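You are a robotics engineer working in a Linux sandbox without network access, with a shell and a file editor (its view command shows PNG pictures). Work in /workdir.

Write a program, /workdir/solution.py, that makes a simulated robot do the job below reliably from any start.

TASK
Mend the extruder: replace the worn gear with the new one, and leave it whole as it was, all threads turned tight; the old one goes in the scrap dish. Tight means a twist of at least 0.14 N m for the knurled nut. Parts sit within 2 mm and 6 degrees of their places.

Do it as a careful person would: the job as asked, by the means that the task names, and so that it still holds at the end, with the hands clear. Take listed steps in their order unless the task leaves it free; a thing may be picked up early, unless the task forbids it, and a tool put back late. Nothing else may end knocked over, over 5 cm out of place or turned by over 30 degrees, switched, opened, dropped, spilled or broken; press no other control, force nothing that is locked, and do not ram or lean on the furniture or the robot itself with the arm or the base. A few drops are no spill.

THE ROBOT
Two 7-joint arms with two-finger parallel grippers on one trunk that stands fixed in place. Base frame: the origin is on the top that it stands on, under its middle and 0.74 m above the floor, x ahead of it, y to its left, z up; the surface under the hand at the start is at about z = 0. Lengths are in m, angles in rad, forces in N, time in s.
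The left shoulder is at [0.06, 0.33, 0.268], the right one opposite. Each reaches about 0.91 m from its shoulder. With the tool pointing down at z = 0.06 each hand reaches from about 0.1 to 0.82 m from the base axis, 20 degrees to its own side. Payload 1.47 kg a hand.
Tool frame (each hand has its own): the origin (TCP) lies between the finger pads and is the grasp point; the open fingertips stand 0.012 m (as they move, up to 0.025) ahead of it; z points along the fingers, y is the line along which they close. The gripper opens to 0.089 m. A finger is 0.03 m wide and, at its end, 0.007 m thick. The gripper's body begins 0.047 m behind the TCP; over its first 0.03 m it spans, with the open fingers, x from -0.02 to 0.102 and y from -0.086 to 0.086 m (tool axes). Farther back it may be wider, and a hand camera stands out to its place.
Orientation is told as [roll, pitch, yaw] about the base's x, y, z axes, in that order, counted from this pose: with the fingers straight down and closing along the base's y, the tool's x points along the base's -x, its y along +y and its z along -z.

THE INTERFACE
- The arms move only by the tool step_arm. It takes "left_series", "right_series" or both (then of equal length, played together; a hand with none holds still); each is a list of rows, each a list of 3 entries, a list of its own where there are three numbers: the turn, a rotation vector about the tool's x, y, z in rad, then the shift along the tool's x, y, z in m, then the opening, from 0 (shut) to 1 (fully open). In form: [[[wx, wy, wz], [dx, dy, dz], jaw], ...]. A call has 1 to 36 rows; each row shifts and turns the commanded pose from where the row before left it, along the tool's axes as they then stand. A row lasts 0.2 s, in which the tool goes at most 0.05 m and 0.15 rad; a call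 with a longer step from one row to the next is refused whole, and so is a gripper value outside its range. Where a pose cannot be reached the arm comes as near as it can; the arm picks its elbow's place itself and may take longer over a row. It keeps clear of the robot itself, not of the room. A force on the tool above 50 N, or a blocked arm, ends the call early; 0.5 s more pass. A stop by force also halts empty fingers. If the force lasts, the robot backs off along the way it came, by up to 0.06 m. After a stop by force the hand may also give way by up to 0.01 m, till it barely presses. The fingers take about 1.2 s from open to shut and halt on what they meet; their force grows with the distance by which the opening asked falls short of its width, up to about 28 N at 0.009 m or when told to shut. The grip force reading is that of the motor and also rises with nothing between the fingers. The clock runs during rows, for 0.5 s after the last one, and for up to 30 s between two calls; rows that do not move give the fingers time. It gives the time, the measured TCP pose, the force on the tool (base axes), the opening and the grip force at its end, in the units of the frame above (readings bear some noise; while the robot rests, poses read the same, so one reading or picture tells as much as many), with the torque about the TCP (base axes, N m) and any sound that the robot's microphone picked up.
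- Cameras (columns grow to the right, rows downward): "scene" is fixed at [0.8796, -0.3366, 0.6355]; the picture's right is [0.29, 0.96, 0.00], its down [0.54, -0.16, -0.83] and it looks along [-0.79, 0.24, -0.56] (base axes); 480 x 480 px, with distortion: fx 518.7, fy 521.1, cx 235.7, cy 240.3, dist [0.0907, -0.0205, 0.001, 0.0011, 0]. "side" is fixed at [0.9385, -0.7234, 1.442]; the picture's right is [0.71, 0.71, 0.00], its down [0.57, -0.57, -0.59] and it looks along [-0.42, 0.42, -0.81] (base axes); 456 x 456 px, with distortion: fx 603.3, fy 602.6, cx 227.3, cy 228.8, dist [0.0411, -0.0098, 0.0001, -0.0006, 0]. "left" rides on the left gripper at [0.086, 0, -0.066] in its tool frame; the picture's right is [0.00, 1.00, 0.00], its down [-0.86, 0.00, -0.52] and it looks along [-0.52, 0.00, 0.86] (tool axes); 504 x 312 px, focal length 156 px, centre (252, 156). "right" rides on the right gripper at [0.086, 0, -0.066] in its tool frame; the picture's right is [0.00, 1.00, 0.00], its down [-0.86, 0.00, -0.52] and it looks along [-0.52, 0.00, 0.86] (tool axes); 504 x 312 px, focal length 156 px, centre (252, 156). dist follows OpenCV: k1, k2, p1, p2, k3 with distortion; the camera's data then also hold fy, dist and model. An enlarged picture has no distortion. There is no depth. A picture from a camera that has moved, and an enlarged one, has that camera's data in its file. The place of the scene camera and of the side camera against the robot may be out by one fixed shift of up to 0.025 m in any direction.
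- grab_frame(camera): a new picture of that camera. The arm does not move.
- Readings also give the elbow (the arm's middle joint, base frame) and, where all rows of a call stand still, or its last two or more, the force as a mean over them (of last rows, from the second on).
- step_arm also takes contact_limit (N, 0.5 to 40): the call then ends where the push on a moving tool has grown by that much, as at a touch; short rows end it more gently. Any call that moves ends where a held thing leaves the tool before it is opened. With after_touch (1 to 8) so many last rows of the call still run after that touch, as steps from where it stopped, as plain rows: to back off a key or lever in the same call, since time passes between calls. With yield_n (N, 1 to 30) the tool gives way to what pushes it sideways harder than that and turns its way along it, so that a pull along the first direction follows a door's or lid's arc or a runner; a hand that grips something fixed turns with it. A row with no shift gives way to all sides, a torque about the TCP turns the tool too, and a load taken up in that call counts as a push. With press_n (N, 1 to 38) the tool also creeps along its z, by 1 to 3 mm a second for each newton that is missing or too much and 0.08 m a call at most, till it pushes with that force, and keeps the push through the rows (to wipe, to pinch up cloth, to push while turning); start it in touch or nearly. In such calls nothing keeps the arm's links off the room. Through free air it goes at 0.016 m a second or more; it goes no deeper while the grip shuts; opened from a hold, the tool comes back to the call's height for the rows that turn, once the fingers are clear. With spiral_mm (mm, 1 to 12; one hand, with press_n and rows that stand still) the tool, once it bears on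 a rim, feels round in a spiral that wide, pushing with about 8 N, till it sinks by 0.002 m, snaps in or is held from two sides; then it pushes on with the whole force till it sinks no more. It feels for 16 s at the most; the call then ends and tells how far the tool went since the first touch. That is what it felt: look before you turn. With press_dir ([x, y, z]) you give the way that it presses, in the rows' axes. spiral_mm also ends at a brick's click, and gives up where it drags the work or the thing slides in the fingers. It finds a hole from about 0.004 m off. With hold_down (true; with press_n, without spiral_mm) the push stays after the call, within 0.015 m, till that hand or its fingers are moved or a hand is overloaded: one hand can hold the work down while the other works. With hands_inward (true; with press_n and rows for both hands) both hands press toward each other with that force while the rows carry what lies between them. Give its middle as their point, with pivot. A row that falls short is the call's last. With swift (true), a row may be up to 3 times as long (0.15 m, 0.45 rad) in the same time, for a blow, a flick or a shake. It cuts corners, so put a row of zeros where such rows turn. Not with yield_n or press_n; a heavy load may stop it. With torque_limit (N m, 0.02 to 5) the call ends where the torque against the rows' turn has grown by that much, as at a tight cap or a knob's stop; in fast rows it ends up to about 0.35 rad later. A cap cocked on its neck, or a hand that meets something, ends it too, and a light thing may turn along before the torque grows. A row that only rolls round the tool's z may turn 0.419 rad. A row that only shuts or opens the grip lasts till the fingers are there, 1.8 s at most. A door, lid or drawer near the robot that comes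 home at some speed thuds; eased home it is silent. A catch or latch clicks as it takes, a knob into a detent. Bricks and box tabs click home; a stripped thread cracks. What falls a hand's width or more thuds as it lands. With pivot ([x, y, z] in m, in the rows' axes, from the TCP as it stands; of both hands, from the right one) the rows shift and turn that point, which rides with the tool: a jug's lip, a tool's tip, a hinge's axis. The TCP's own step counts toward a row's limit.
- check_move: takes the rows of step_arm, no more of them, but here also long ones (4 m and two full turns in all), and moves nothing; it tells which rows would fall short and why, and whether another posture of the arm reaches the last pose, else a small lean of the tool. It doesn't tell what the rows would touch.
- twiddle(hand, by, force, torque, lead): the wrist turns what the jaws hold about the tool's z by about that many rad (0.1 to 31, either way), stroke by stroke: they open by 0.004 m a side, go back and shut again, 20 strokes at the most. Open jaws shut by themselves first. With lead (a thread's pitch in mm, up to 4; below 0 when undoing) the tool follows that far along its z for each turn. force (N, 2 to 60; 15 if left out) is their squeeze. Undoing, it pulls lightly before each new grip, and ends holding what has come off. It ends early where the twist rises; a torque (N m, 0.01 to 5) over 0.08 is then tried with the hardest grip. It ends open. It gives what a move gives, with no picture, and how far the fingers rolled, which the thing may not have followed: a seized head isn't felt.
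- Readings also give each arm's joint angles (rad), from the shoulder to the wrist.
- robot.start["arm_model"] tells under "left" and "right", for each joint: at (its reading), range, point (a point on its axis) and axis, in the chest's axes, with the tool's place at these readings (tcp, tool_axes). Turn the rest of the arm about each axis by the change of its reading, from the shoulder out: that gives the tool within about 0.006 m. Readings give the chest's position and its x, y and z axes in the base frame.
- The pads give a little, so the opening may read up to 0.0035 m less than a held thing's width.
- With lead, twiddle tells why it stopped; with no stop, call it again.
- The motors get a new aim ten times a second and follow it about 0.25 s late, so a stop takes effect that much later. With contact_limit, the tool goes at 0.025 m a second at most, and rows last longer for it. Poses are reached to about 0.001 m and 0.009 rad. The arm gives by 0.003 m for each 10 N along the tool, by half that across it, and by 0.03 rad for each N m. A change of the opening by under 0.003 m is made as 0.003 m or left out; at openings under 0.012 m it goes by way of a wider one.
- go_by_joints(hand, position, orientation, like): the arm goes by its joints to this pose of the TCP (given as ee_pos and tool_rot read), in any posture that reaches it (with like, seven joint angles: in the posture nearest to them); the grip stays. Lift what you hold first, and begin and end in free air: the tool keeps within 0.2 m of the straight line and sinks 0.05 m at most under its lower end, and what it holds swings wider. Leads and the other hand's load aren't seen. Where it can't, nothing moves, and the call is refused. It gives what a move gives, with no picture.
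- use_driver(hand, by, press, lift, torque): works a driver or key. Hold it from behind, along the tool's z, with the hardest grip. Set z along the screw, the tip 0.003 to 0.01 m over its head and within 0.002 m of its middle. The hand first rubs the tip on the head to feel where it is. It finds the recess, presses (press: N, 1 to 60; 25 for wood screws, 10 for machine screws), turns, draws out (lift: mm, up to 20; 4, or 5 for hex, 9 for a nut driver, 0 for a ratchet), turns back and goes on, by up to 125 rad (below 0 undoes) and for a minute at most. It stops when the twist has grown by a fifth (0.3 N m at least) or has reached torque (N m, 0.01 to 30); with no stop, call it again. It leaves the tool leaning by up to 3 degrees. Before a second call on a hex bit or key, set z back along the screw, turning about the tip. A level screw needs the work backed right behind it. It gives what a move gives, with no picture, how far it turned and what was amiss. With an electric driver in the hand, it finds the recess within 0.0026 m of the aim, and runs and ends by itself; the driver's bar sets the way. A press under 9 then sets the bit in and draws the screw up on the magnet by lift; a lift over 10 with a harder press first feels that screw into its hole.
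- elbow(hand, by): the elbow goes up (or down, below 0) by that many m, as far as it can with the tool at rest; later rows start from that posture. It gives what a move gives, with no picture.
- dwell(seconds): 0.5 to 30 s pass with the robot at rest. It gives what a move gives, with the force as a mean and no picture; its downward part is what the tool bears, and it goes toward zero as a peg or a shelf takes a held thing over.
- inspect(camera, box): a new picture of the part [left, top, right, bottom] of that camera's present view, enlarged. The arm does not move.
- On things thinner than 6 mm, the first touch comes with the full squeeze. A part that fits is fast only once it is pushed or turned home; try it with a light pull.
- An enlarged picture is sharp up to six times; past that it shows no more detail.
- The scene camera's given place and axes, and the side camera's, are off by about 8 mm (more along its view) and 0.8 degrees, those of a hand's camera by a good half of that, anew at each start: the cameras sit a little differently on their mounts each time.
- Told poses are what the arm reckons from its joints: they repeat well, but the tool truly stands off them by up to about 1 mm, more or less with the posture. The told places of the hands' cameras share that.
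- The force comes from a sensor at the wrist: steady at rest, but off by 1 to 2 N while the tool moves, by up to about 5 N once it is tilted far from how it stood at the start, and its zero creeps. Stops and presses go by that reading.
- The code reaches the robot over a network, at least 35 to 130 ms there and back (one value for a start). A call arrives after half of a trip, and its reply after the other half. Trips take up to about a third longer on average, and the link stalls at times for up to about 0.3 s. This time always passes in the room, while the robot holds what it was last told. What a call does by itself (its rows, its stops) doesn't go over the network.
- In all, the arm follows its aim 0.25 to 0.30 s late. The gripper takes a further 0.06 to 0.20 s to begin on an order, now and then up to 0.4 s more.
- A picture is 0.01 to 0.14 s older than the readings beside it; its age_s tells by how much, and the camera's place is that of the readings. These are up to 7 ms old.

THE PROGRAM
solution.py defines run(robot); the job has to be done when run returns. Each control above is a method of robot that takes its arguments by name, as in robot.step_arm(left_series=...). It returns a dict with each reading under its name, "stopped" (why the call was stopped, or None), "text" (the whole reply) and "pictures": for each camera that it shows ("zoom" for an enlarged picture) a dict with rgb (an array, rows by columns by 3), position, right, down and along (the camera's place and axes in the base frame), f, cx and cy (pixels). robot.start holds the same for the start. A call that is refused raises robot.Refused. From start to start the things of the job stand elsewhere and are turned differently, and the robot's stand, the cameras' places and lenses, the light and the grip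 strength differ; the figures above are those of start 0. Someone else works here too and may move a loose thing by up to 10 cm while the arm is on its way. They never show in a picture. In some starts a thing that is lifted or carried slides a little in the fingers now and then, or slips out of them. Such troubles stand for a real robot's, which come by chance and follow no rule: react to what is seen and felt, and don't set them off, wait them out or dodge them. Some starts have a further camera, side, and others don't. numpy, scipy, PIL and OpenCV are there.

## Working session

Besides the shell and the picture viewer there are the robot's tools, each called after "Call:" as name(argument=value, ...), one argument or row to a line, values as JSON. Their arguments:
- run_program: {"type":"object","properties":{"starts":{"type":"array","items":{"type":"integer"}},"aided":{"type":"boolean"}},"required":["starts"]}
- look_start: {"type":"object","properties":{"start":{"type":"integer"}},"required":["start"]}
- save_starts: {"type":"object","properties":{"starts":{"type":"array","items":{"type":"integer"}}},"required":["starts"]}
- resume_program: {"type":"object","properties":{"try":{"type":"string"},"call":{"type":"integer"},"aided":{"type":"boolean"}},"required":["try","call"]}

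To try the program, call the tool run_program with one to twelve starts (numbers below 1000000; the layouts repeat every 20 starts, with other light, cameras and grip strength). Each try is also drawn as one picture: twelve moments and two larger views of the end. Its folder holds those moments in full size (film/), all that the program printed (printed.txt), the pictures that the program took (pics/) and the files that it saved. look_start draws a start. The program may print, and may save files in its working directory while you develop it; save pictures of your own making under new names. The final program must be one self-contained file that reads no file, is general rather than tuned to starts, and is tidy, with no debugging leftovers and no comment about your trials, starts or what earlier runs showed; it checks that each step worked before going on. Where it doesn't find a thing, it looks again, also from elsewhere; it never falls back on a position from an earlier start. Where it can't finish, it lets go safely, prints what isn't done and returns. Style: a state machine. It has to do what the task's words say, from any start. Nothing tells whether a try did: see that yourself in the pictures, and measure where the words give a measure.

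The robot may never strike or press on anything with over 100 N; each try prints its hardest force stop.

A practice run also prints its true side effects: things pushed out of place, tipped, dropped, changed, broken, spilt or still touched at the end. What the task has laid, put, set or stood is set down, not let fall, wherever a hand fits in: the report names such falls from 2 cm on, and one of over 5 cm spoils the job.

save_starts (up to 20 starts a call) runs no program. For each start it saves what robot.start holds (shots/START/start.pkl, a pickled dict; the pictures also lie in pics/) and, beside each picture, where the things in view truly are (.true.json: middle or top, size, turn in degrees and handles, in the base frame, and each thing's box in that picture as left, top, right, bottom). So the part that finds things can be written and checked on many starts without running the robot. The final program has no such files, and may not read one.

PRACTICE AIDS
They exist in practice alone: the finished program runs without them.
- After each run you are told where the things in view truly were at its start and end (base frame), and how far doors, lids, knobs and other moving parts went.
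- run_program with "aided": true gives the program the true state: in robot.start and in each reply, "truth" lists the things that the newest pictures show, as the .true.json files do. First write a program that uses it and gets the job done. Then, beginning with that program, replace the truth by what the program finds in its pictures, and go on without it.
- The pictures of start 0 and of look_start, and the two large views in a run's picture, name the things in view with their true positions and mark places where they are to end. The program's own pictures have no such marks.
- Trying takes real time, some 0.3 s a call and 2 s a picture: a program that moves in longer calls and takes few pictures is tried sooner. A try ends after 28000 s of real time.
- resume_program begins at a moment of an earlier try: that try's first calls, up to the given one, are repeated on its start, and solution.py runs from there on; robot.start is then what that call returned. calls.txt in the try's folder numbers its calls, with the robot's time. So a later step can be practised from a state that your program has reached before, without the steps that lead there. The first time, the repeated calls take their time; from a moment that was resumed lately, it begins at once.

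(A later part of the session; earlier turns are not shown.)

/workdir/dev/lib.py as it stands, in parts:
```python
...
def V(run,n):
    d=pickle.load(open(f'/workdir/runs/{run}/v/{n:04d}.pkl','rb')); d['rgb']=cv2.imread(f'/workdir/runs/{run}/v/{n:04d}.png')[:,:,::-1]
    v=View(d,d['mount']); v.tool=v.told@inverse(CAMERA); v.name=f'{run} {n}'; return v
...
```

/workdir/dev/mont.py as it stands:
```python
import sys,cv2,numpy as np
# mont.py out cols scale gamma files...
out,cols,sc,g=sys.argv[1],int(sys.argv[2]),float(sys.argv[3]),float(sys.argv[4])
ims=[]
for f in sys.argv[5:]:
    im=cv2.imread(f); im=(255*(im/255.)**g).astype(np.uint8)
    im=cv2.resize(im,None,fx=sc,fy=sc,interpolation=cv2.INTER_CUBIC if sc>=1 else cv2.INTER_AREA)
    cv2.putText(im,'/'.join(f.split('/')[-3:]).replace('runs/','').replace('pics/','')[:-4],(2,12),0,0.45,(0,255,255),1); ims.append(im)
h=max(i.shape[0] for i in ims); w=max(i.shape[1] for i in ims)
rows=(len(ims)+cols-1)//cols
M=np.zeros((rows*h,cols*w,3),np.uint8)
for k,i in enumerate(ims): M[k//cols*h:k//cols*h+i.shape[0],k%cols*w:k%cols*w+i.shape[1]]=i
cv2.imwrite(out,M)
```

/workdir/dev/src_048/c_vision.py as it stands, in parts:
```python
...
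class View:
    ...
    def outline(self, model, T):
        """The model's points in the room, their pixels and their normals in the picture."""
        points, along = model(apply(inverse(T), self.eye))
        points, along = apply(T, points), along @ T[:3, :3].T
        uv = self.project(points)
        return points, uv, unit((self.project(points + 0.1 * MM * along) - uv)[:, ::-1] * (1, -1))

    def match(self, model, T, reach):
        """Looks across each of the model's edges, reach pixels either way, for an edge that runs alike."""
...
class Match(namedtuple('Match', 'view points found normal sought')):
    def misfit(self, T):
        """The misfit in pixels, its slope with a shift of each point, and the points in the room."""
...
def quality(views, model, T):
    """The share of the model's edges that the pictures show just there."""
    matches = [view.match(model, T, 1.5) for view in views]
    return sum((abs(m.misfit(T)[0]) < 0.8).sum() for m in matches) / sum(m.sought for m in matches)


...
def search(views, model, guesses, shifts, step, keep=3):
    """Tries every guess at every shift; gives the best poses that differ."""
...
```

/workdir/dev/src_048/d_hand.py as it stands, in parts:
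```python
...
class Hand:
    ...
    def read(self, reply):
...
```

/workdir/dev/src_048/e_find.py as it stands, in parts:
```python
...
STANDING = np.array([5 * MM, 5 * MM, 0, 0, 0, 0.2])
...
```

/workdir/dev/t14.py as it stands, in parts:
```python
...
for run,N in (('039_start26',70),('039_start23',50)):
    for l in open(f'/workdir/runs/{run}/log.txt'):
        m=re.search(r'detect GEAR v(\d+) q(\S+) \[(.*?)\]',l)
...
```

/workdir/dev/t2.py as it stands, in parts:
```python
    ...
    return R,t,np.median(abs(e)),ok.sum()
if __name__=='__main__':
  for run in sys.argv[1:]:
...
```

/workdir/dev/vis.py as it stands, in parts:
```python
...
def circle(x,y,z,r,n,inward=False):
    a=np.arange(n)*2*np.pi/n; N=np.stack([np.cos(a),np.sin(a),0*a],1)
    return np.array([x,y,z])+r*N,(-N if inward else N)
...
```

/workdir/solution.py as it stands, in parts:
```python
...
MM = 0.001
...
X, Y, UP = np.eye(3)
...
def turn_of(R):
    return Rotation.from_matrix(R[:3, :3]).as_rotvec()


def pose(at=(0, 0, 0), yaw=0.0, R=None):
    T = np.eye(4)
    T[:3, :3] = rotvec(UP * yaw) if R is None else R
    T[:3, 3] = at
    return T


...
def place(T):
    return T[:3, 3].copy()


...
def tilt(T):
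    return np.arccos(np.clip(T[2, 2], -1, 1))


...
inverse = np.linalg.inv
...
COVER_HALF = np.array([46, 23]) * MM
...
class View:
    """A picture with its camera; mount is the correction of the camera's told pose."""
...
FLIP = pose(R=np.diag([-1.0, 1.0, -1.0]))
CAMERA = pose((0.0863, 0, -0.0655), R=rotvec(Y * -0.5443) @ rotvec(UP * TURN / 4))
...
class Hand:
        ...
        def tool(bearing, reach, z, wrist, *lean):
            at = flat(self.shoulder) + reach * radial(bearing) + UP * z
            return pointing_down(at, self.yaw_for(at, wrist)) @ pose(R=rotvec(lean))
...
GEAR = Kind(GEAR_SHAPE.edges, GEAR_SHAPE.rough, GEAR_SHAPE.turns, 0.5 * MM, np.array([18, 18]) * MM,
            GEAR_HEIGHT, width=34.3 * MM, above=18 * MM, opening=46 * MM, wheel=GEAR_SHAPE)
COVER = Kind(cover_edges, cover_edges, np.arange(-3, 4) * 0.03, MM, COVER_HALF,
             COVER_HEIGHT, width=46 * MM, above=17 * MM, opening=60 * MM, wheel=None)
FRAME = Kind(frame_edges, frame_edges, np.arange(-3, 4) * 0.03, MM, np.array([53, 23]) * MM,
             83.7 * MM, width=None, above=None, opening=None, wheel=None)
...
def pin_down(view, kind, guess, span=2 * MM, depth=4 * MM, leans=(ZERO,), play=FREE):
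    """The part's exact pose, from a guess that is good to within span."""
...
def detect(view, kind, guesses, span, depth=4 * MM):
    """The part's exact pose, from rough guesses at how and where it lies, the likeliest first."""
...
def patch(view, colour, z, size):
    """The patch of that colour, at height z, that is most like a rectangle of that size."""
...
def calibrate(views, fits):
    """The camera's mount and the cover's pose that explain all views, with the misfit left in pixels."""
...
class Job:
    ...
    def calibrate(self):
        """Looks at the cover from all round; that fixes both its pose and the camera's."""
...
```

```bash
cd /workdir && cat dev/x_creep.py; awk '$2>=300 && $2<=640' runs/051_start61/calls.txt | awk '{printf "%s:%s:%s ", $1,$2,substr($4,1,4)}' | fold -w 220; ls runs/051_start61/pics | grep png | tr '\n' ' '
```

```text
def run(robot):
    job=Job(robot); hand=job.hand=job.hands[0]
    hand.mount=np.array([[0.999743, -0.011672, -0.019418, 0.006894], [0.012192, 0.999565, 0.026847, -0.001719], [0.019096, -0.027077, 0.999451, -0.00927], [0.0, 0.0, 0.0, 1.0]])
    T=pose(np.array([346.81,-212.14,82.23])*MM,np.radians(83.2))
    bench=job.bench=Bench(hand,T,T,None); bench.cover.pose=T; bench.table=-.0016
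    job.stud=1; job.gauged=True
    bench.nuts[1].pose=pose(job.nut_seat(1)); bench.nuts[0].pose=pose((.395,-.07,.011))
    job.sight_nut(); job.surround_nut(); print(job.nut_seat(1)*1000)
    for sign,step in [(1,.41)]*6+[(-1,.41)]*6:
        h=job.regrip(-sign*WRIST_LIMIT,2.5*MM)
        print(np.round(place(job.nut.pose)*1000,1),'next',sign,step)
        hand.spin(hand.free_turn(sign*WRIST_LIMIT),PITCH,step)
        print('     ',np.round(place(hand.tool)*1000,1),hand.force)
    job.regrip(WRIST_LIMIT); print(np.round(place(job.nut.pose)*1000,1))
216:300.1:step 217:300.2:insp 218:301.4:step 219:304.1:step 220:304.2:insp 221:305.4:step 222:306.3:step 223:307.8:step 224:309.4:step 225:309.5:insp 226:311.6:step 227:313.6:step 228:313.8:insp 229:314.7:step 230:317.0:
step 231:321.1:step 232:321.2:insp 233:324.5:step 234:325.8:step 235:327.4:step 236:327.5:insp 237:328.9:step 238:331.1:step 239:331.2:insp 240:332.3:step 241:332.4:insp 242:333.7:step 243:334.7:step 244:336.4:step 245:3
38.0:step 246:338.1:insp 247:339.5:step 248:340.7:step 249:342.8:step 250:342.9:insp 251:350.6:step 252:356.2:step 253:356.3:grab 254:356.5:insp 255:356.6:insp 256:367.4:step 257:371.1:step 258:371.2:insp 259:381.5:step 
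260:382.8:step 261:384.4:step 262:384.5:insp 263:386.2:step 264:389.6:step 265:393.4:step 266:393.4:grab 267:393.6:insp 268:393.7:insp 269:397.5:step 270:397.6:insp 271:399.3:step 272:400.1:step 273:404.1:step 274:405.9:
step 275:406.0:insp 276:407.5:step 277:409.0:step 278:411.0:step 279:411.1:insp 280:419.2:step 281:423.0:step 282:423.1:grab 283:423.2:insp 284:423.4:insp 285:433.6:step 286:437.2:step 287:437.4:insp 288:447.4:step 289:4
48.4:step 290:450.1:step 291:450.2:insp 292:451.6:step 293:455.3:step 294:459.1:step 295:459.2:grab 296:459.3:insp 297:459.4:insp 298:463.3:step 299:463.4:insp 300:465.1:step 301:465.9:step 302:469.9:step 303:471.5:step 
304:471.6:insp 305:472.5:step 306:473.9:step 307:476.0:step 308:476.1:insp 309:484.1:step 310:487.9:step 311:488.0:grab 312:488.1:insp 313:488.2:insp 314:498.9:step 315:502.6:step 316:502.7:insp 317:513.4:step 318:515.1:
step 319:516.5:step 320:516.7:insp 321:518.2:step 322:521.9:step 323:525.5:step 324:525.6:grab 325:525.8:insp 326:525.9:insp 327:529.7:step 328:529.8:insp 329:531.6:step 330:532.4:step 331:536.4:step 332:538.2:step 333:5
38.3:insp 334:539.7:step 335:541.2:step 336:543.2:step 337:543.3:insp 338:551.7:step 339:555.6:step 340:555.7:grab 341:555.8:insp 342:555.9:insp 343:567.4:step 344:571.0:step 345:571.2:insp 346:581.9:step 347:583.2:step 
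348:584.6:step 349:584.7:insp 350:586.5:step 351:589.9:step 352:593.7:step 353:593.8:grab 354:594.0:insp 355:594.2:insp 356:597.9:step 357:598.0:insp 358:599.5:step 359:600.3:step 360:604.3:step 361:606.1:step 362:606.4:
insp 363:607.7:step 364:609.4:step 365:611.4:step 366:611.5:insp 367:612.8:step 368:616.4:step 369:616.5:grab 370:616.6:insp 371:616.7:insp 372:627.5:step 373:631.2:step 374:631.3:insp 000_left.png 000_right.png 000_scene.png 000_side.png 001_left.png 002_right.png 003_scene.png 004_right.png 005_left.png 006_side.png 010_left.png 012_left.png 013_zoom.png 016_zoom.png 018_zoom.png 021_zoom.png 023_zoom.png 025_zoom.png 028_zoom.png 030_zoom.png 032_zoom.png 035_zoom.png 038_left.png 040_left.png 043_left.png 045_zoom.png 047_zoom.png 053_zoom.png 059_zoom.png 068_zoom.png 078_zoom.png 088_zoom.png 098_zoom.png 107_zoom.png 116_zoom.png 126_zoom.png 133_zoom.png 140_zoom.png 144_zoom.png 148_zoom.png 152_zoom.png 154_zoom.png 159_zoom.png 163_zoom.png 173_zoom.png 182_zoom.png 191_zoom.png 200_zoom.png 208_zoom.png 217_zoom.png 226_zoom.png 234_zoom.png 241_zoom.png 244_zoom.png 249_zoom.png 252_zoom.png 257_zoom.png 260_zoom.png 265_zoom.png 269_zoom.png 272_zoom.png 275_zoom.png 280_zoom.png 284_zoom.png 288_left.png 289_zoom.png 290_zoom.png 294_zoom.png 298_zoom.png 303_left.png 304_zoom.png 305_zoom.png 307_zoom.png 312_zoom.png 316_zoom.png 320_left.png 321_zoom.png 322_zoom.png 325_zoom.png 330_zoom.png 334_left.png 335_zoom.png 336_zoom.png 338_zoom.png 344_zoom.png 348_zoom.png 351_left.png 352_zoom.png 353_zoom.png 357_zoom.png 361_zoom.png 366_left.png 367_zoom.png 368_zoom.png 370_zoom.png 375_zoom.png 379_zoom.png 383_left.png 384_zoom.png 385_zoom.png 388_zoom.png 392_zoom.png 397_left.png 398_zoom.png 399_zoom.png 401_zoom.png 406_zoom.png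 410_zoom.png 413_left.png 414_zoom.png 415_zoom.png 419_zoom.png 423_zoom.png 427_left.png 428_zoom.png 429_zoom.png 431_zoom.png 437_zoom.png 441_zoom.png 444_left.png 445_zoom.png 446_zoom.png 449_zoom.png 456_left.png 457_zoom.png 458_zoom.png 460_zoom.png 461_zoom.png 463_zoom.png 468_zoom.png 472_zoom.png 475_zoom.png 476_zoom.png 480_zoom.png 483_zoom.png 485_zoom.png 489_zoom.png 491_zoom.png 495_zoom.png 497_zoom.png 501_zoom.png 503_zoom.png 505_zoom.png 509_zoom.png 511_zoom.png 513_zoom.png 520_zoom.png 521_zoom.png 523_zoom.png 529_zoom.png 533_zoom.png 536_zoom.png 538_zoom.png 539_zoom.png 543_zoom.png 548_zoom.png 550_zoom.png 552_zoom.png 557_zoom.png 562_zoom.png 565_zoom.png 568_zoom.png 569_zoom.png 573_zoom.png 575_zoom.png 577_zoom.png 579_zoom.png 587_zoom.png 595_zoom.png 604_zoom.png 612_zoom.png 620_zoom.png 628_zoom.png 637_zoom.png 645_zoom.png 652_zoom.png 654_zoom.png 659_zoom.png 664_zoom.png 666_zoom.png 668_zoom.png 670_zoom.png 672_zoom.png 674_zoom.png 676_zoom.png 677_zoom.png 678_zoom.png 679_zoom.png 680_zoom.png 681_zoom.png 683_zoom.png 685_zoom.png 687_zoom.png 690_zoom.png 692_zoom.png 694_zoom.png 696_zoom.png 698_zoom.png 700_zoom.png 702_zoom.png 703_zoom.png 705_zoom.png 707_zoom.png 712_zoom.png 716_zoom.png 720_zoom.png 723_zoom.png 724_zoom.png 728_zoom.png 730_zoom.png 732_zoom.png 734_zoom.png 742_zoom.png 750_zoom.png 758_zoom.png 767_zoom.png 775_zoom.png 783_zoom.png 791_zoom.png 799_zoom.png 806_zoom.png 809_zoom.png 811_zoom.png 813_zoom.png 815_left.png 816_zoom.png 817_zoom.png 
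```

View /workdir/runs/051_start61/film.png

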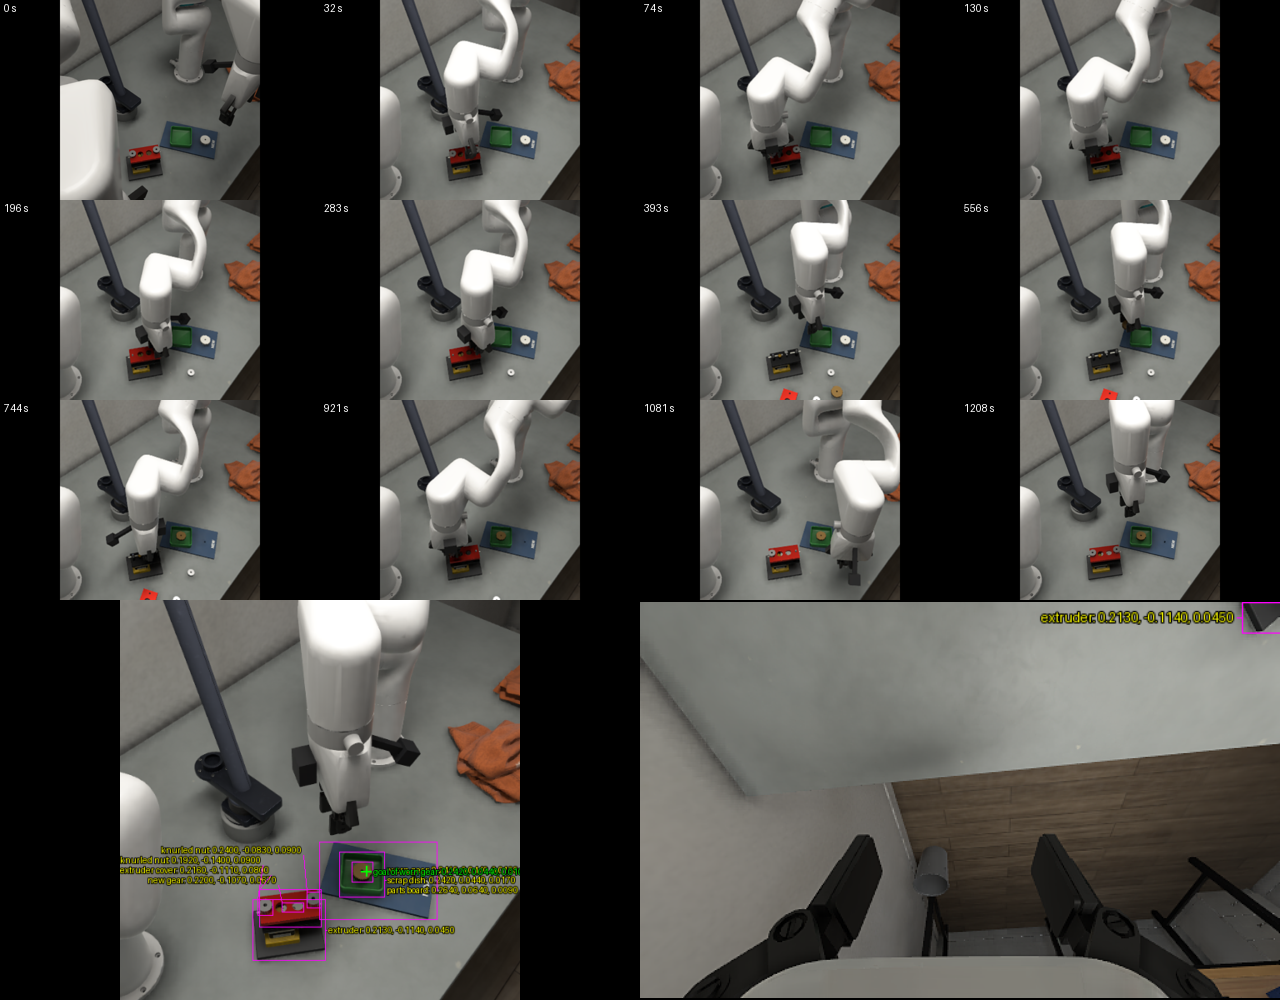

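```bash
cd /workdir && P=runs/051_start61/pics; python3 dev/mont.py dev/m.png 3 0.85 0.8 $P/284_zoom.png $P/290_zoom.png $P/294_zoom.png $P/316_zoom.png $P/322_zoom.png $P/353_zoom.png $P/385_zoom.png $P/415_zoom.png $P/446_zoom.png $P/449_zoom.png $P/460_zoom.png $P/461_zoom.png
cat > dev/e14.py <<'E'
import sys,glob,json,cv2,numpy as np
import importlib.util
spec=importlib.util.spec_from_file_location('S','/workdir/solution.py'); S=importlib.util.module_from_spec(spec); spec.loader.exec_module(S)
globals().update({k:v for k,v in vars(S).items() if not k.startswith('__')})
np.set_printoptions(precision=2,suppress=True)
def load(f,mount=np.eye(4)):
    j=json.load(open(f[:-3]+'json')); j['rgb']=cv2.imread(f)[:,:,::-1]; return View(j,mount)
def mount_of(run):
    fs=sorted(glob.glob(f'/workdir/runs/{run}/pics/*_zoom.png'))
    v=load(fs[0]); g=patch(v,'red',FRAME.height,2*COVER_HALF).pose
    V=[load(f) for f in fs[1:10]]; F=[detect(v,COVER,[g],.02,.012) for v in V]
    return calibrate(V,F)[0]
if __name__=='__main__':
    run='051_start61'; m=mount_of(run); print(place(m)*1000,turn_of(m))
    for n in (284,290,294,316,322,325,348,353,357,379,385,388,410,415,419,441,446,449):
        v=load(f'/workdir/runs/{run}/pics/{n}_zoom.png',m); tool=v.told@inverse(CAMERA)
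        guess=tool@pose(UP*GEAR.above)@FLIP
        leans=np.outer(np.arange(-5,6)*.1,tool[:3,1])
        a=pin_down(v,GEAR,guess); b=pin_down(v,GEAR,guess,7*MM,8*MM,leans)
        print(n,*[f'q{f.quality:.2f} {place(inverse(tool)@f.pose)*1000} tilt {tilt(FLIP@inverse(tool)@f.pose):.2f} |' for f in (a,b)])
E
python3 dev/e14.py
```

```text
[ 2.07 -6.45 -1.68] [-0. -0. -0.]
284 q0.58 [-0.52 -0.07 18.4 ] tilt 0.00 | q0.58 [-0.52 -0.07 18.4 ] tilt 0.00 |
290 q0.54 [-0.28 -0.05 18.16] tilt 0.01 | q0.54 [-0.28 -0.05 18.16] tilt 0.01 |
294 q0.62 [-0.82 -0.08 18.57] tilt 0.00 | q0.62 [-0.82 -0.08 18.57] tilt 0.00 |
316 q0.64 [ 0.42 -0.05 17.69] tilt 0.01 | q0.64 [ 0.42 -0.05 17.69] tilt 0.01 |
322 q0.54 [ 0.84  0.02 17.38] tilt 0.01 | q0.54 [ 0.84  0.02 17.38] tilt 0.01 |
325 q0.62 [ 0.47 -0.02 17.7 ] tilt 0.02 | q0.62 [ 0.47 -0.02 17.7 ] tilt 0.02 |
348 q0.64 [ 0.35 -0.06 18.57] tilt 0.00 | q0.64 [ 0.35 -0.06 18.57] tilt 0.00 |
353 q0.58 [ 0.71 -0.02 16.57] tilt 0.01 | q0.58 [ 0.71 -0.02 16.57] tilt 0.01 |
357 q0.62 [ 0.63 -0.07 16.63] tilt 0.01 | q0.62 [ 0.63 -0.07 16.63] tilt 0.01 |
379 q0.62 [-0.14 -0.06 18.2 ] tilt 0.01 | q0.62 [-0.14 -0.06 18.2 ] tilt 0.01 |
385 q0.56 [-0.07 -0.02 18.17] tilt 0.01 | q0.56 [-0.07 -0.02 18.17] tilt 0.01 |
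388 q0.62 [-0.26 -0.05 18.34] tilt 0.01 | q0.62 [-0.26 -0.05 18.34] tilt 0.01 |
410 q0.65 [-0.68 -0.07 18.03] tilt 0.00 | q0.65 [-0.68 -0.07 18.03] tilt 0.00 |
415 q0.56 [-0.15 -0.   17.58] tilt 0.00 | q0.56 [-0.15 -0.   17.58] tilt 0.00 |
419 q0.61 [-0.18 -0.05 17.61] tilt 0.00 | q0.61 [-0.18 -0.05 17.61] tilt 0.00 |
441 q0.65 [ 0.09 -0.02 18.68] tilt 0.01 | q0.65 [ 0.09 -0.02 18.68] tilt 0.01 |
446 q0.59 [ 0.1  -0.   18.69] tilt 0.01 | q0.59 [ 0.1  -0.   18.69] tilt 0.01 |
449 q0.61 [ 0.2  -0.04 14.88] tilt 0.01 | q0.60 [ 0.2  -0.04 14.88] tilt 0.01 |
```

View /workdir/dev/m.png

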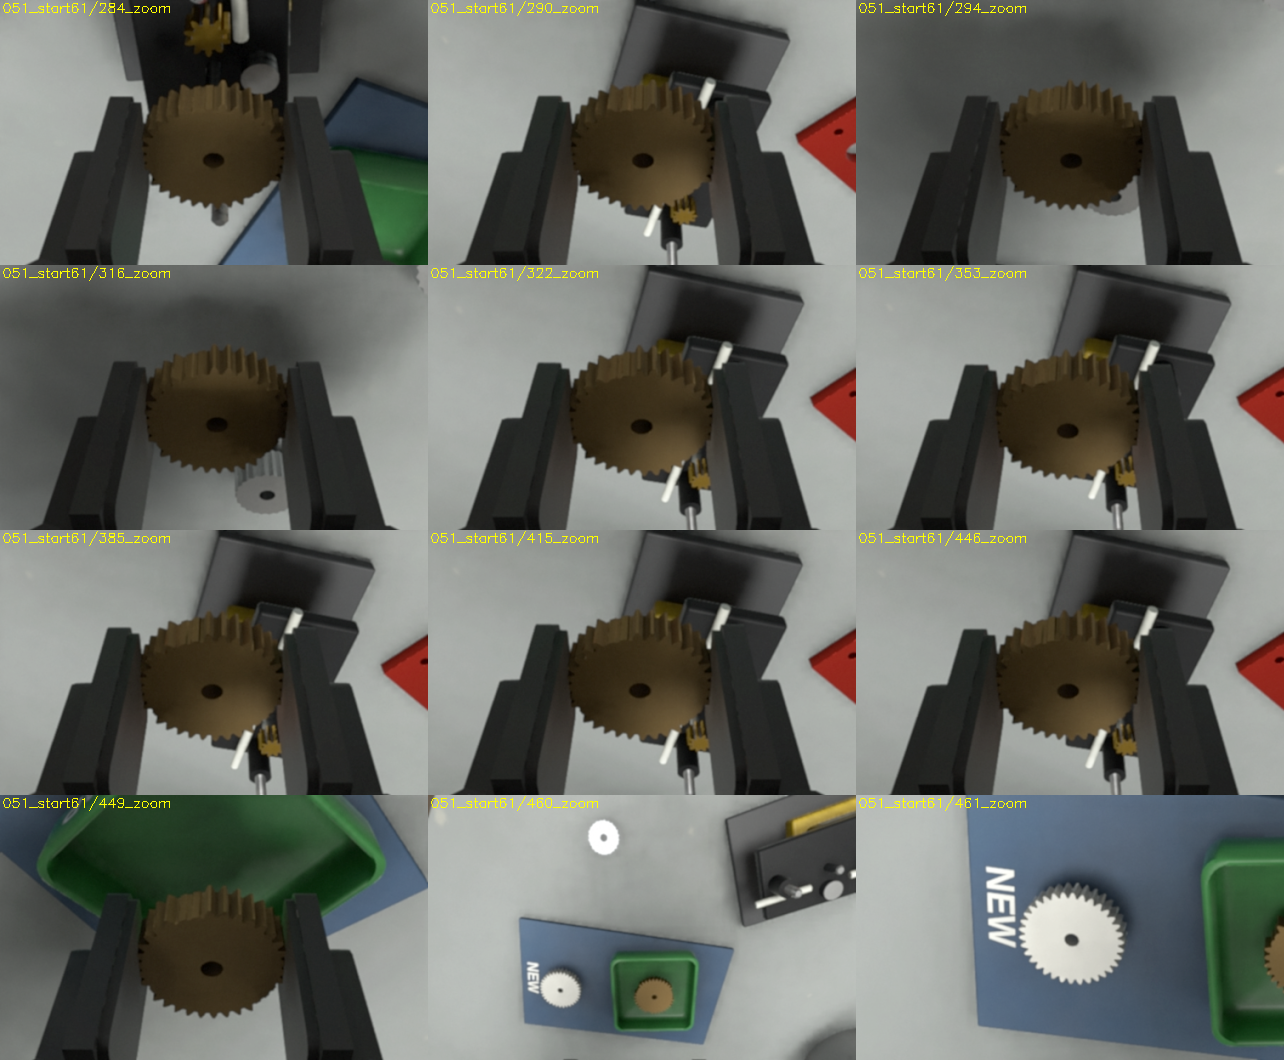

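```bash
cd /workdir && cat > dev/e15.py <<'E'
import re,glob,numpy as np,collections
D=collections.defaultdict(list)
for run in sorted(glob.glob('runs/04[3789]_*')+glob.glob('runs/03[0-9]_*')):
    try: L=open(run+'/log.txt').read().split('\n')
    except: continue
    for l in L:
        m=re.search(r'(accept|grip) (nut|cover|worn gear|new gear|extruder) v(\d+) (True|False) q([\d.]+)',l)
        if m: D[m[1],m[2]].append((float(m[5]),m[4],run[5:],m[3]))
for k in sorted(D):
    q=np.array([d[0] for d in D[k]])
    print(k,len(q),np.histogram(q,np.arange(0,1.01,.05))[0])
for k in sorted(D):
    print(k,[ (d[0],d[1][0],d[2].replace('_start','/'),d[3]) for d in sorted(D[k]) if .36<d[0]<.66][:40])
E
python3 dev/e15.py
```

```text
('accept', 'cover') 435 [  0   0   1   5   3   3   1   0   1   2   1   0   1   3  16  30  85  70
 106 107]
('accept', 'extruder') 120 [ 0  0  0  0  0  0  0  0  0  2 11 19 15 12 11 24 14 11  1  0]
('accept', 'new gear') 935 [  6   7  54  78 134 145  43  11   4   0   0   8  25  10   9  13  24  82
 115 167]
('accept', 'nut') 1794 [   2    4    2    1    1    5    2    2    0    0    1    0    2    7
    3    7   45  101 1029  580]
('accept', 'worn gear') 74 [ 0  0  0  0  0  0  0  0  0  0  0  0  0  0  4 17 34 18  1  0]
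('grip', 'cover') 257 [  0   0   0   0   0   0   0   0   0   0   0   0   0   0   0   0   3  34
 153  67]
('grip', 'new gear') 361 [  0   0   0   0   0   1   0   0   0   0   3   1  13  22  46 115 140  18
   2   0]
('grip', 'nut') 565 [  0   0   0   0   0   0   1   0   0   0   0   0   1   3   7  17 119 249
 165   3]
('grip', 'worn gear') 111 [ 0  0  0  0  0  0  0  0  0  0  0  1  3 59 37 11  0  0  0  0]
('accept', 'cover') [(0.42, 'F', '043/38', '46'), (0.45, 'F', '047/53', '48'), (0.47, 'F', '048/65', '94'), (0.52, 'F', '047/46', '54'), (0.61, 'T', '047/46', '53')]
('accept', 'extruder') [(0.47, 'T', '047/50', '148'), (0.48, 'T', '048/58', '94'), (0.5, 'T', '043/33', '86'), (0.5, 'T', '047/40', '79'), (0.5, 'T', '047/52', '73'), (0.5, 'T', '048/57', '77'), (0.51, 'T', '043/31', '76'), (0.51, 'T', '047/48', '105'), (0.52, 'T', '047/50', '143'), (0.52, 'T', '048/54', '77'), (0.53, 'T', '049/65', '81'), (0.54, 'T', '047/47', '76'), (0.54, 'T', '048/71', '79'), (0.55, 'T', '043/21', '77'), (0.55, 'T', '043/32', '73'), (0.56, 'T', '047/45', '77'), (0.56, 'T', '048/63', '75'), (0.56, 'T', '048/65', '100'), (0.57, 'T', '043/25', '85'), (0.57, 'T', '047/41', '76'), (0.58, 'T', '043/38', '81'), (0.58, 'T', '047/50', '84'), (0.59, 'T', '043/44', '93'), (0.59, 'T', '047/50', '105'), (0.59, 'T', '047/53', '80'), (0.59, 'T', '048/62', '79'), (0.6, 'T', '043/34', '77'), (0.6, 'T', '047/50', '130'), (0.6, 'T', '047/51', '81'), (0.6, 'T', '048/58', '89'), (0.6, 'T', '048/59', '75'), (0.6, 'T', '048/66', '94'), (0.61, 'T', '043/49', '85'), (0.61, 'T', '047/42', '84'), (0.61, 'T', '048/55', '101'), (0.62, 'T', '043/31', '71'), (0.62, 'T', '043/39', '86'), (0.62, 'T', '047/50', '89'), (0.62, 'T', '048/71', '74'), (0.63, 'T', '043/35', '93')]
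('accept', 'new gear') [(0.37, 'F', '038/26', '26'), (0.37, 'F', '039/26', '28'), (0.38, 'F', '039/26', '84'), (0.39, 'F', '037/26', '41'), (0.39, 'F', '039/23', '42'), (0.39, 'F', '039/26', '27'), (0.41, 'F', '039/23', '195'), (0.42, 'F', '037/26', '33'), (0.42, 'F', '038/26', '107'), (0.44, 'F', '039/23', '41'), (0.58, 'F', '038/26', '122'), (0.58, 'T', '038/23', '85'), (0.59, 'T', '037/26', '32'), (0.6, 'F', '038/26', '149'), (0.6, 'F', '038/26', '167'), (0.6, 'F', '038/26', '170'), (0.6, 'F', '038/26', '176'), (0.6, 'F', '038/26', '197'), (0.61, 'F', '038/26', '116'), (0.61, 'F', '038/26', '119'), (0.61, 'F', '038/26', '125'), (0.61, 'F', '038/26', '131'), (0.61, 'F', '038/26', '134'), (0.61, 'F', '038/26', '155'), (0.61, 'F', '038/26', '158'), (0.61, 'F', '038/26', '173'), (0.61, 'F', '038/26', '179'), (0.61, 'F', '038/26', '182'), (0.61, 'F', '038/26', '200'), (0.61, 'T', '039/20', '53'), (0.61, 'T', '039/23', '36'), (0.62, 'F', '038/26', '128'), (0.62, 'F', '038/26', '137'), (0.62, 'F', '038/26', '143'), (0.62, 'F', '038/26', '161'), (0.62, 'F', '038/26', '185'), (0.62, 'F', '038/26', '188'), (0.62, 'F', '038/26', '191'), (0.62, 'F', '038/26', '194'), (0.62, 'T', '037/26', '29')]
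('accept', 'nut') [(0.37, 'F', '043/33', '30'), (0.39, 'F', '031/29', '22'), (0.51, 'F', '048/58', '34'), (0.61, 'T', '048/59', '117'), (0.64, 'T', '033/29', '14'), (0.65, 'T', '031/29', '13')]
('accept', 'worn gear') []
('grip', 'cover') []
('grip', 'new gear') [(0.53, 'F', '037/20', '36'), (0.53, 'F', '037/23', '45'), (0.53, 'F', '038/22', '45'), (0.56, 'F', '038/22', '44'), (0.61, 'T', '038/23', '56'), (0.62, 'T', '038/23', '100'), (0.63, 'T', '038/23', '46'), (0.63, 'T', '038/26', '74'), (0.63, 'T', '048/66', '78'), (0.63, 'T', '048/66', '79'), (0.64, 'T', '037/23', '61'), (0.64, 'T', '037/26', '58'), (0.64, 'T', '038/22', '46'), (0.64, 'T', '038/26', '36'), (0.64, 'T', '038/26', '37'), (0.64, 'T', '039/26', '35'), (0.64, 'T', '047/46', '95'), (0.65, 'T', '038/20', '93'), (0.65, 'T', '038/23', '98'), (0.65, 'T', '038/23', '99'), (0.65, 'T', '038/26', '73'), (0.65, 'T', '039/26', '34'), (0.65, 'T', '047/46', '93'), (0.65, 'T', '048/66', '76')]
('grip', 'nut') [(0.64, 'T', '033/29', '25'), (0.65, 'T', '033/29', '12')]
('grip', 'worn gear') [(0.59, 'T', '043/21', '56'), (0.64, 'T', '043/33', '63'), (0.64, 'T', '047/48', '66'), (0.64, 'T', '048/57', '54'), (0.65, 'T', '047/40', '61'), (0.65, 'T', '047/43', '58'), (0.65, 'T', '047/45', '53'), (0.65, 'T', '048/71', '55')]
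```

```bash
cd /workdir && cat > dev/e16.py <<'E'
import sys,pickle,re
sys.path.insert(0,'/workdir/dev')
from e14 import *
def dv(run,n):
    d=pickle.load(open(f'/workdir/runs/{run}/v/{n:04d}.pkl','rb')); d['rgb']=cv2.imread(f'/workdir/runs/{run}/v/{n:04d}.png')[:,:,::-1]; return View(d,d['mount'])
def logged(run,n,name):
    for l in open(f'/workdir/runs/{run}/log.txt'):
        m=re.search(rf'accept {name} v{n} \w+ q([\d.]+) \[\s*([-\d.]+)\s+([-\d.]+)\s+([-\d.]+)\s*\] yaw ([-\d.]+)',l)
        if m: g=list(map(float,m.groups())); return pose(np.array(g[1:4])*MM,np.radians(g[4]))
if __name__=='__main__':
    ims=[]
    for r,n in (('047/50',148),('048/58',94),('043/33',86),('047/40',79),('047/52',73),('048/57',77),('043/31',76),('047/48',105),('048/54',77)):
        run=r.replace('/','_start'); v=dv(run,n); T=logged(run,n,'extruder')
        im=(255*(v.rgb[:,:,::-1]/255)**.6).astype(np.uint8).copy()
        pts,uv,nr=v.outline(frame_edges,T)
        for p in uv: cv2.circle(im,tuple(int(round(x)) for x in p),1,(0,0,255),-1)
        m=v.match(frame_edges,T,1.5); ok=abs(m.misfit(T)[0])<.8
        for p in m.found[ok]: cv2.circle(im,tuple(int(round(x)) for x in p),1,(0,255,0),-1)
        others=[round(pin_down(v,FRAME,T@pose(np.array(s)*MM,y),6*MM,play=STANDING).quality,2) for s,y in (((0,0,0),np.pi),((12,0,0),0),((0,12,0),0),((0,-12,0),0),((-12,0,0),0),((30,20,0),0))]
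        print(r,n,round(quality([v],frame_edges,T),2),others)
        ims.append(im)
    cv2.imwrite('dev/m.png',np.vstack([np.hstack(ims[i:i+3]) for i in (0,3,6)]))
E
python3 dev/e16.py
```

```text
047/50 148 0.47 [np.float64(0.3), np.float64(0.33), np.float64(0.25), np.float64(0.18), np.float64(0.36), np.float64(0.17)]
048/58 94 0.49 [np.float64(0.38), np.float64(0.45), np.float64(0.28), np.float64(0.26), np.float64(0.38), np.float64(0.22)]
043/33 86 0.49 [np.float64(0.33), np.float64(0.47), np.float64(0.3), np.float64(0.21), np.float64(0.37), np.float64(0.27)]
047/40 79 0.5 [np.float64(0.3), np.float64(0.43), np.float64(0.3), np.float64(0.21), np.float64(0.39), np.float64(0.27)]
047/52 73 0.5 [np.float64(0.33), np.float64(0.32), np.float64(0.21), np.float64(0.2), np.float64(0.33), np.float64(0.18)]
048/57 77 0.52 [np.float64(0.28), np.float64(0.37), np.float64(0.27), np.float64(0.21), np.float64(0.34), np.float64(0.24)]
043/31 76 0.51 [np.float64(0.32), np.float64(0.35), np.float64(0.3), np.float64(0.2), np.float64(0.41), np.float64(0.2)]
047/48 105 0.51 [np.float64(0.26), np.float64(0.44), np.float64(0.24), np.float64(0.19), np.float64(0.33), np.float64(0.24)]
048/54 77 0.51 [np.float64(0.23), np.float64(0.44), np.float64(0.22), np.float64(0.23), np.float64(0.38), np.float64(0.2)]
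```

View /workdir/dev/m.png

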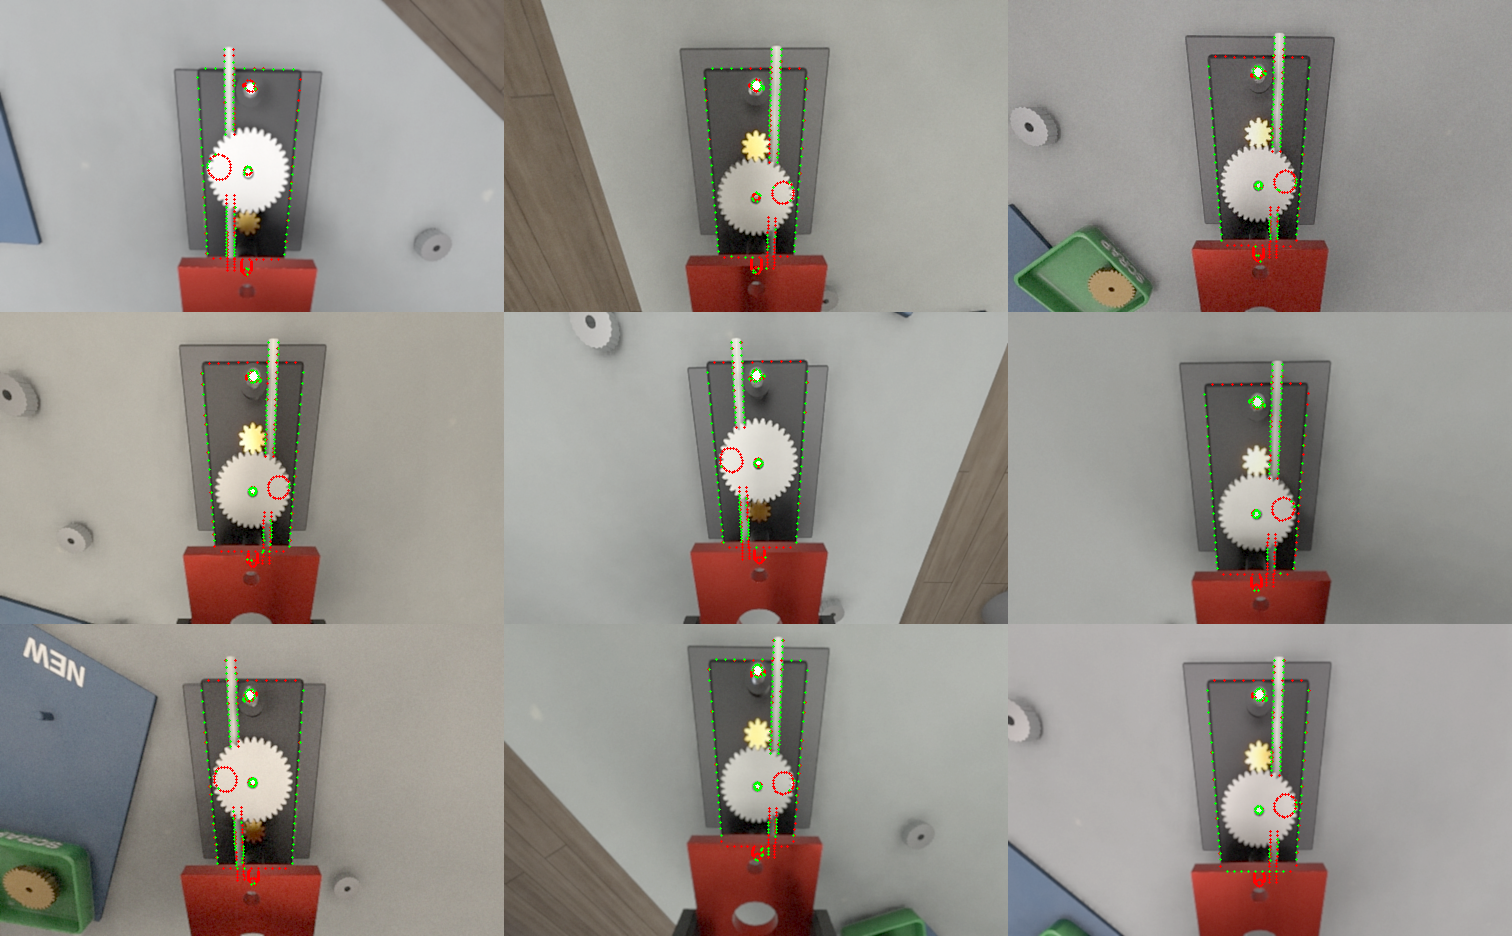

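```bash
cd /workdir && python3 dev/mont.py dev/m.png 3 0.7 1 runs/048_start66/v/0076.png runs/048_start66/v/0078.png runs/047_start46/v/0093.png runs/047_start46/v/0095.png runs/037_start20/v/0036.png runs/038_start22/v/0045.png runs/033_start29/v/0025.png runs/048_start59/v/0117.png runs/047_start46/v/0053.png; grep -h "grip new gear" runs/048_start66/log.txt runs/047_start46/log.txt | sed 's/  */ /g' | cut -c1-110; grep -h "grip nut.*False" runs/04*/log.txt | sed 's/  */ /g' | cut -c1-110;
```

```text
 434.8 grip new gear v76 True q0.65 [ -0.36 0.09 -18.56] yaw 9.0 tilt [22.4 1.2] | at [357.34 145.06 37.14]
 441.7 grip new gear v78 True q0.63 [ -0.14 0.11 -18.73] yaw 9.0 tilt [22.4 1.3] | at [204.86 -46.93 125.75]
 455.8 grip new gear v79 True q0.63 [ -0.45 0.08 -18.14] yaw 8.7 tilt [21.6 0.9] | at [260.45 46.01 52.44]
 488.3 grip new gear v83 True q0.81 [ -0.19 0.07 -18.16] yaw -39.7 tilt [-0.3 0.9] | at [261.23 44.9 37.66]
 493.1 grip new gear v85 True q0.74 [ -0.15 0.07 -18.21] yaw -39.7 tilt [0. 1.] | at [204.62 -47.82 126.23]
 497.2 grip new gear v86 True q0.73 [ -0.2 0.06 -18.18] yaw -39.6 tilt [-0. 0.9] | at [258.01 -47.21 91.64]
 498.3 grip new gear v87 True q0.74 [ -0.2 0.06 -18.17] yaw -39.7 tilt [-0.1 0.9] | at [259.07 -47.46 91.48]
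 499.4 grip new gear v88 True q0.76 [ -0.13 0.06 -18.24] yaw -39.6 tilt [-0.1 0.9] | at [258.08 -48.11 90.54]
 586.6 grip new gear v93 True q0.65 [ -0.73 -0.32 -18.08] yaw 9.1 tilt [23. 0.7] | at [357.19 143.84 37.33]
 601.0 grip new gear v95 True q0.64 [ -0.49 -0.3 -18.23] yaw 9.0 tilt [23. 0.7] | at [204.42 -44.02 127.05]
 614.9 grip new gear v96 True q0.70 [ -0.65 -0.32 -18.1 ] yaw 9.0 tilt [22.9 0.6] | at [269.97 45.66 51.9 ]
 639.7 grip new gear v100 True q0.83 [ -0.27 -0.35 -18.24] yaw 9.9 tilt [-0.1 -0.4] | at [270.1 45.91 37.32]
 644.0 grip new gear v102 True q0.81 [ -0.12 -0.35 -18.38] yaw 9.9 tilt [ 0.1 -0.5] | at [203.49 -44.83 127.25
 648.9 grip new gear v103 True q0.80 [ -0.09 -0.35 -18.42] yaw 9.9 tilt [ 0.1 -0.4] | at [258.25 -44.86 91.12]
 652.3 grip new gear v104 True q0.82 [ -0.08 -0.35 -18.42] yaw 9.9 tilt [ 0.1 -0.4] | at [257.14 -45.07 90.64]
 653.4 grip new gear v105 True q0.80 [ -0.13 -0.35 -18.37] yaw 9.9 tilt [ 0.1 -0.4] | at [259.08 -44.58 91.3 ]
 654.5 grip new gear v106 True q0.80 [ -0.15 -0.36 -18.36] yaw 9.9 tilt [ 0.1 -0.4] | at [256.93 -45.07 91.05]
 658.1 grip new gear v107 True q0.82 [ -0.08 -0.35 -18.42] yaw 9.9 tilt [ 0.1 -0.4] | at [258.39 -44.39 91.27]
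 659.2 grip new gear v108 True q0.82 [ -0.08 -0.35 -18.42] yaw 9.9 tilt [ 0.1 -0.4] | at [258.32 -45.59 90.95]
 660.3 grip new gear v109 True q0.82 [ -0.13 -0.35 -18.37] yaw 9.9 tilt [ 0.1 -0.4] | at [258.92 -44.58 90.04]
 663.6 grip new gear v110 True q0.82 [ -0.14 -0.35 -18.37] yaw 9.9 tilt [ 0.1 -0.4] | at [258.08 -44.21 91.7 ]
 667.1 grip new gear v111 True q0.81 [ -0.19 -0.35 -18.33] yaw 9.9 tilt [ 0.1 -0.4] | at [256.77 -43.83 90.49]
 668.2 grip new gear v112 True q0.84 [ -0.11 -0.35 -18.4 ] yaw 9.8 tilt [ 0.1 -0.4] | at [258.03 -43.98 91. ]
 669.3 grip new gear v113 True q0.81 [ -0.1 -0.34 -18.41] yaw 9.9 tilt [ 0.1 -0.4] | at [256.85 -44.44 91.16]
 672.5 grip new gear v114 True q0.80 [ -0.12 -0.35 -18.39] yaw 9.9 tilt [ 0.1 -0.4] | at [256.9 -44.43 91.22]
 673.6 grip new gear v115 True q0.82 [ -0.12 -0.35 -18.39] yaw 9.8 tilt [ 0.1 -0.4] | at [256.75 -45.51 90.6 ]
 674.7 grip new gear v116 True q0.80 [ -0.12 -0.35 -18.39] yaw 9.9 tilt [ 0.1 -0.4] | at [256.86 -45.04 90.67]
 678.3 grip new gear v117 True q0.79 [ -0.17 -0.35 -18.34] yaw 9.9 tilt [ 0.2 -0.4] | at [257.59 -45.28 91.05]
 278.6 grip nut v42 False q0.35 [ -0.07 0.04 -15. ] yaw -69.5 tilt [ 0.3 -0.2] | at [301.58 -46.76 128.06]
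```

View /workdir/dev/m.png

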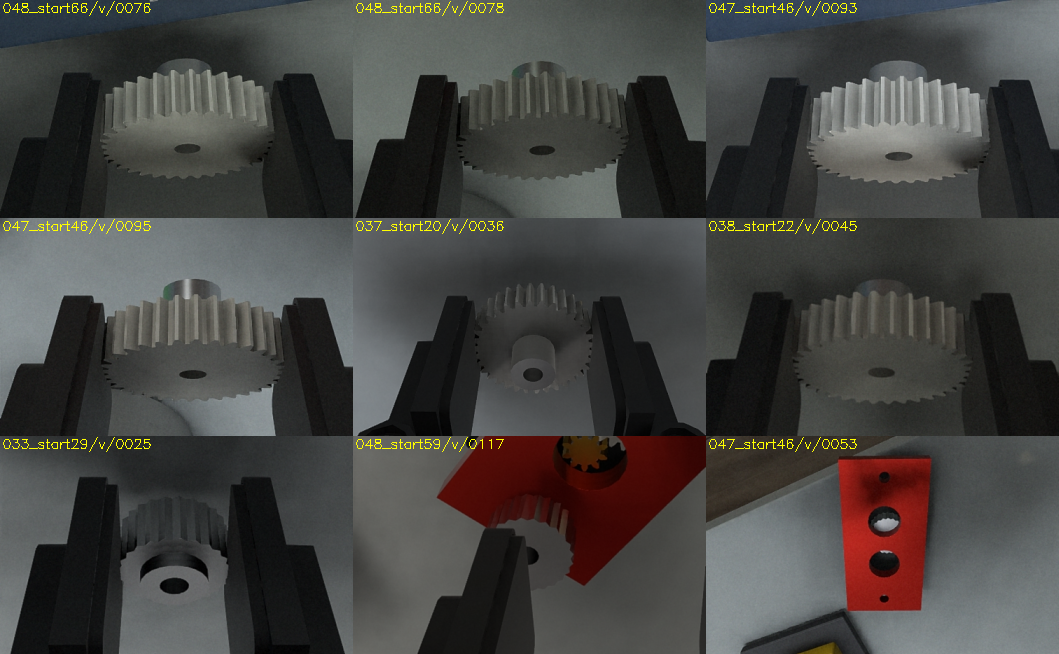

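```bash
cd /workdir && awk '$2>=540' runs/051_start70/calls.txt | awk '{printf "%s%s ", ($4=="step_arm"?"":substr($4,1,1)), int($2)}' | fold -w 220; echo; ls runs/051_start70/pics | grep png | awk -F_ '$1>400' | sed 's/_zoom.png//' | tr '\n' ' '
```

```text
540 c540 543 i543 544 546 c546 549 550 c550 553 i553 554 556 c556 559 560 c560 563 i563 564 565 c565 569 570 c570 573 i573 574 576 c576 579 580 c580 581 i582 582 584 t596 597 599 600 i600 601 i601 602 603 607 609 i609 61
0 611 613 i613 614 616 i616 c616 619 i619 i620 620 622 623 i623 624 i624 625 i625 627 i627 c627 635 637 638 642 644 645 i645 646 i646 647 i647 648 i649 c649 657 659 660 663 664 665 i665 666 i666 667 i667 668 i669 c669 67
6 679 680 683 684 685 i685 686 i686 688 i688 c688 696 698 699 702 704 705 i705 706 i706 708 i708 c708 715 718 719 722 723 724 i724 725 i725 726 i726 728 i728 c729 736 739 740 743 744 745 i745 746 i746 748 i748 c748 756 7
58 759 762 763 764 i764 765 i765 766 i766 768 i768 c768 776 779 780 783 784 785 i785 786 i786 c786 794 796 798 801 802 803 i803 804 i804 805 i805 806 i806 c806 814 817 818 821 822 823 i823 824 i824 826 i826 c826 834 836 
837 840 841 842 i842 843 i843 844 i844 846 i846 c846 854 856 858 861 862 863 i863 864 i864 865 i865 867 i867 c868 875 878 879 882 883 884 i884 885 i885 886 i886 888 i888 c888 896 898 900 903 903 904 i904 905 i906 907 i90
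7 909 i909 c909 917 919 920 923 924 925 i925 926 i926 928 i928 c928 936 938 939 942 943 944 i944 945 i945 946 i946 948 i948 c949 956 959 960 963 964 965 i965 967 i968 c968 975 978 979 982 983 984 985 986 i986 989 i989 i9
89 991 i991 992 i992 993 994 995 997 i997 998 999 1001 i1001 1002 1003 i1003 c1003 1006 i1006 i1006 1007 1009 1010 i1010 1011 i1011 1012 i1012 1014 i1014 c1014 1022 1024 1025 1026 c1026 1029 i1029 1030 1031 c1031 1035 10
36 c1036 1039 i1039 1039 1041 c1041 1044 1045 c1045 1048 i1048 1049 1050 c1050 1054 1055 c1055 1059 i1059 1059 1061 c1061 1064 1065 c1065 1068 i1068 1069 1070 c1070 1074 1075 c1075 1078 i1078 1079 1081 c1081 1084 1085 c1
085 1088 i1088 1089 1090 c1090 1095 1095 c1096 1097 i1097 1098 1099 t1112 1112 1114 1116 i1116 1117 i1117 1118 i1118 1119 i1119 1121 g1121 i1121 i1121 1123 
402 407 412 415 418 419 423 425 427 429 438 446 454 463 471 479 488 496 504 506 511 515 518 521 522 526 528 530 532 541 543 545 547 555 557 559 562 570 572 574 583 585 587 595 597 599 601 610 612 614 622 624 626 628 637 639 647 649 651 653 661 664 666 674 676 678 680 688 690 692 694 703 705 707 709 717 719 721 723 732 734 736 744 746 748 750 758 760 771 773 774 776 778 783 787 790 793 794 798 800 802 804 813 821 829 837 845 853 862 870 877 879 881 883 885_right.png 886 887 
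```

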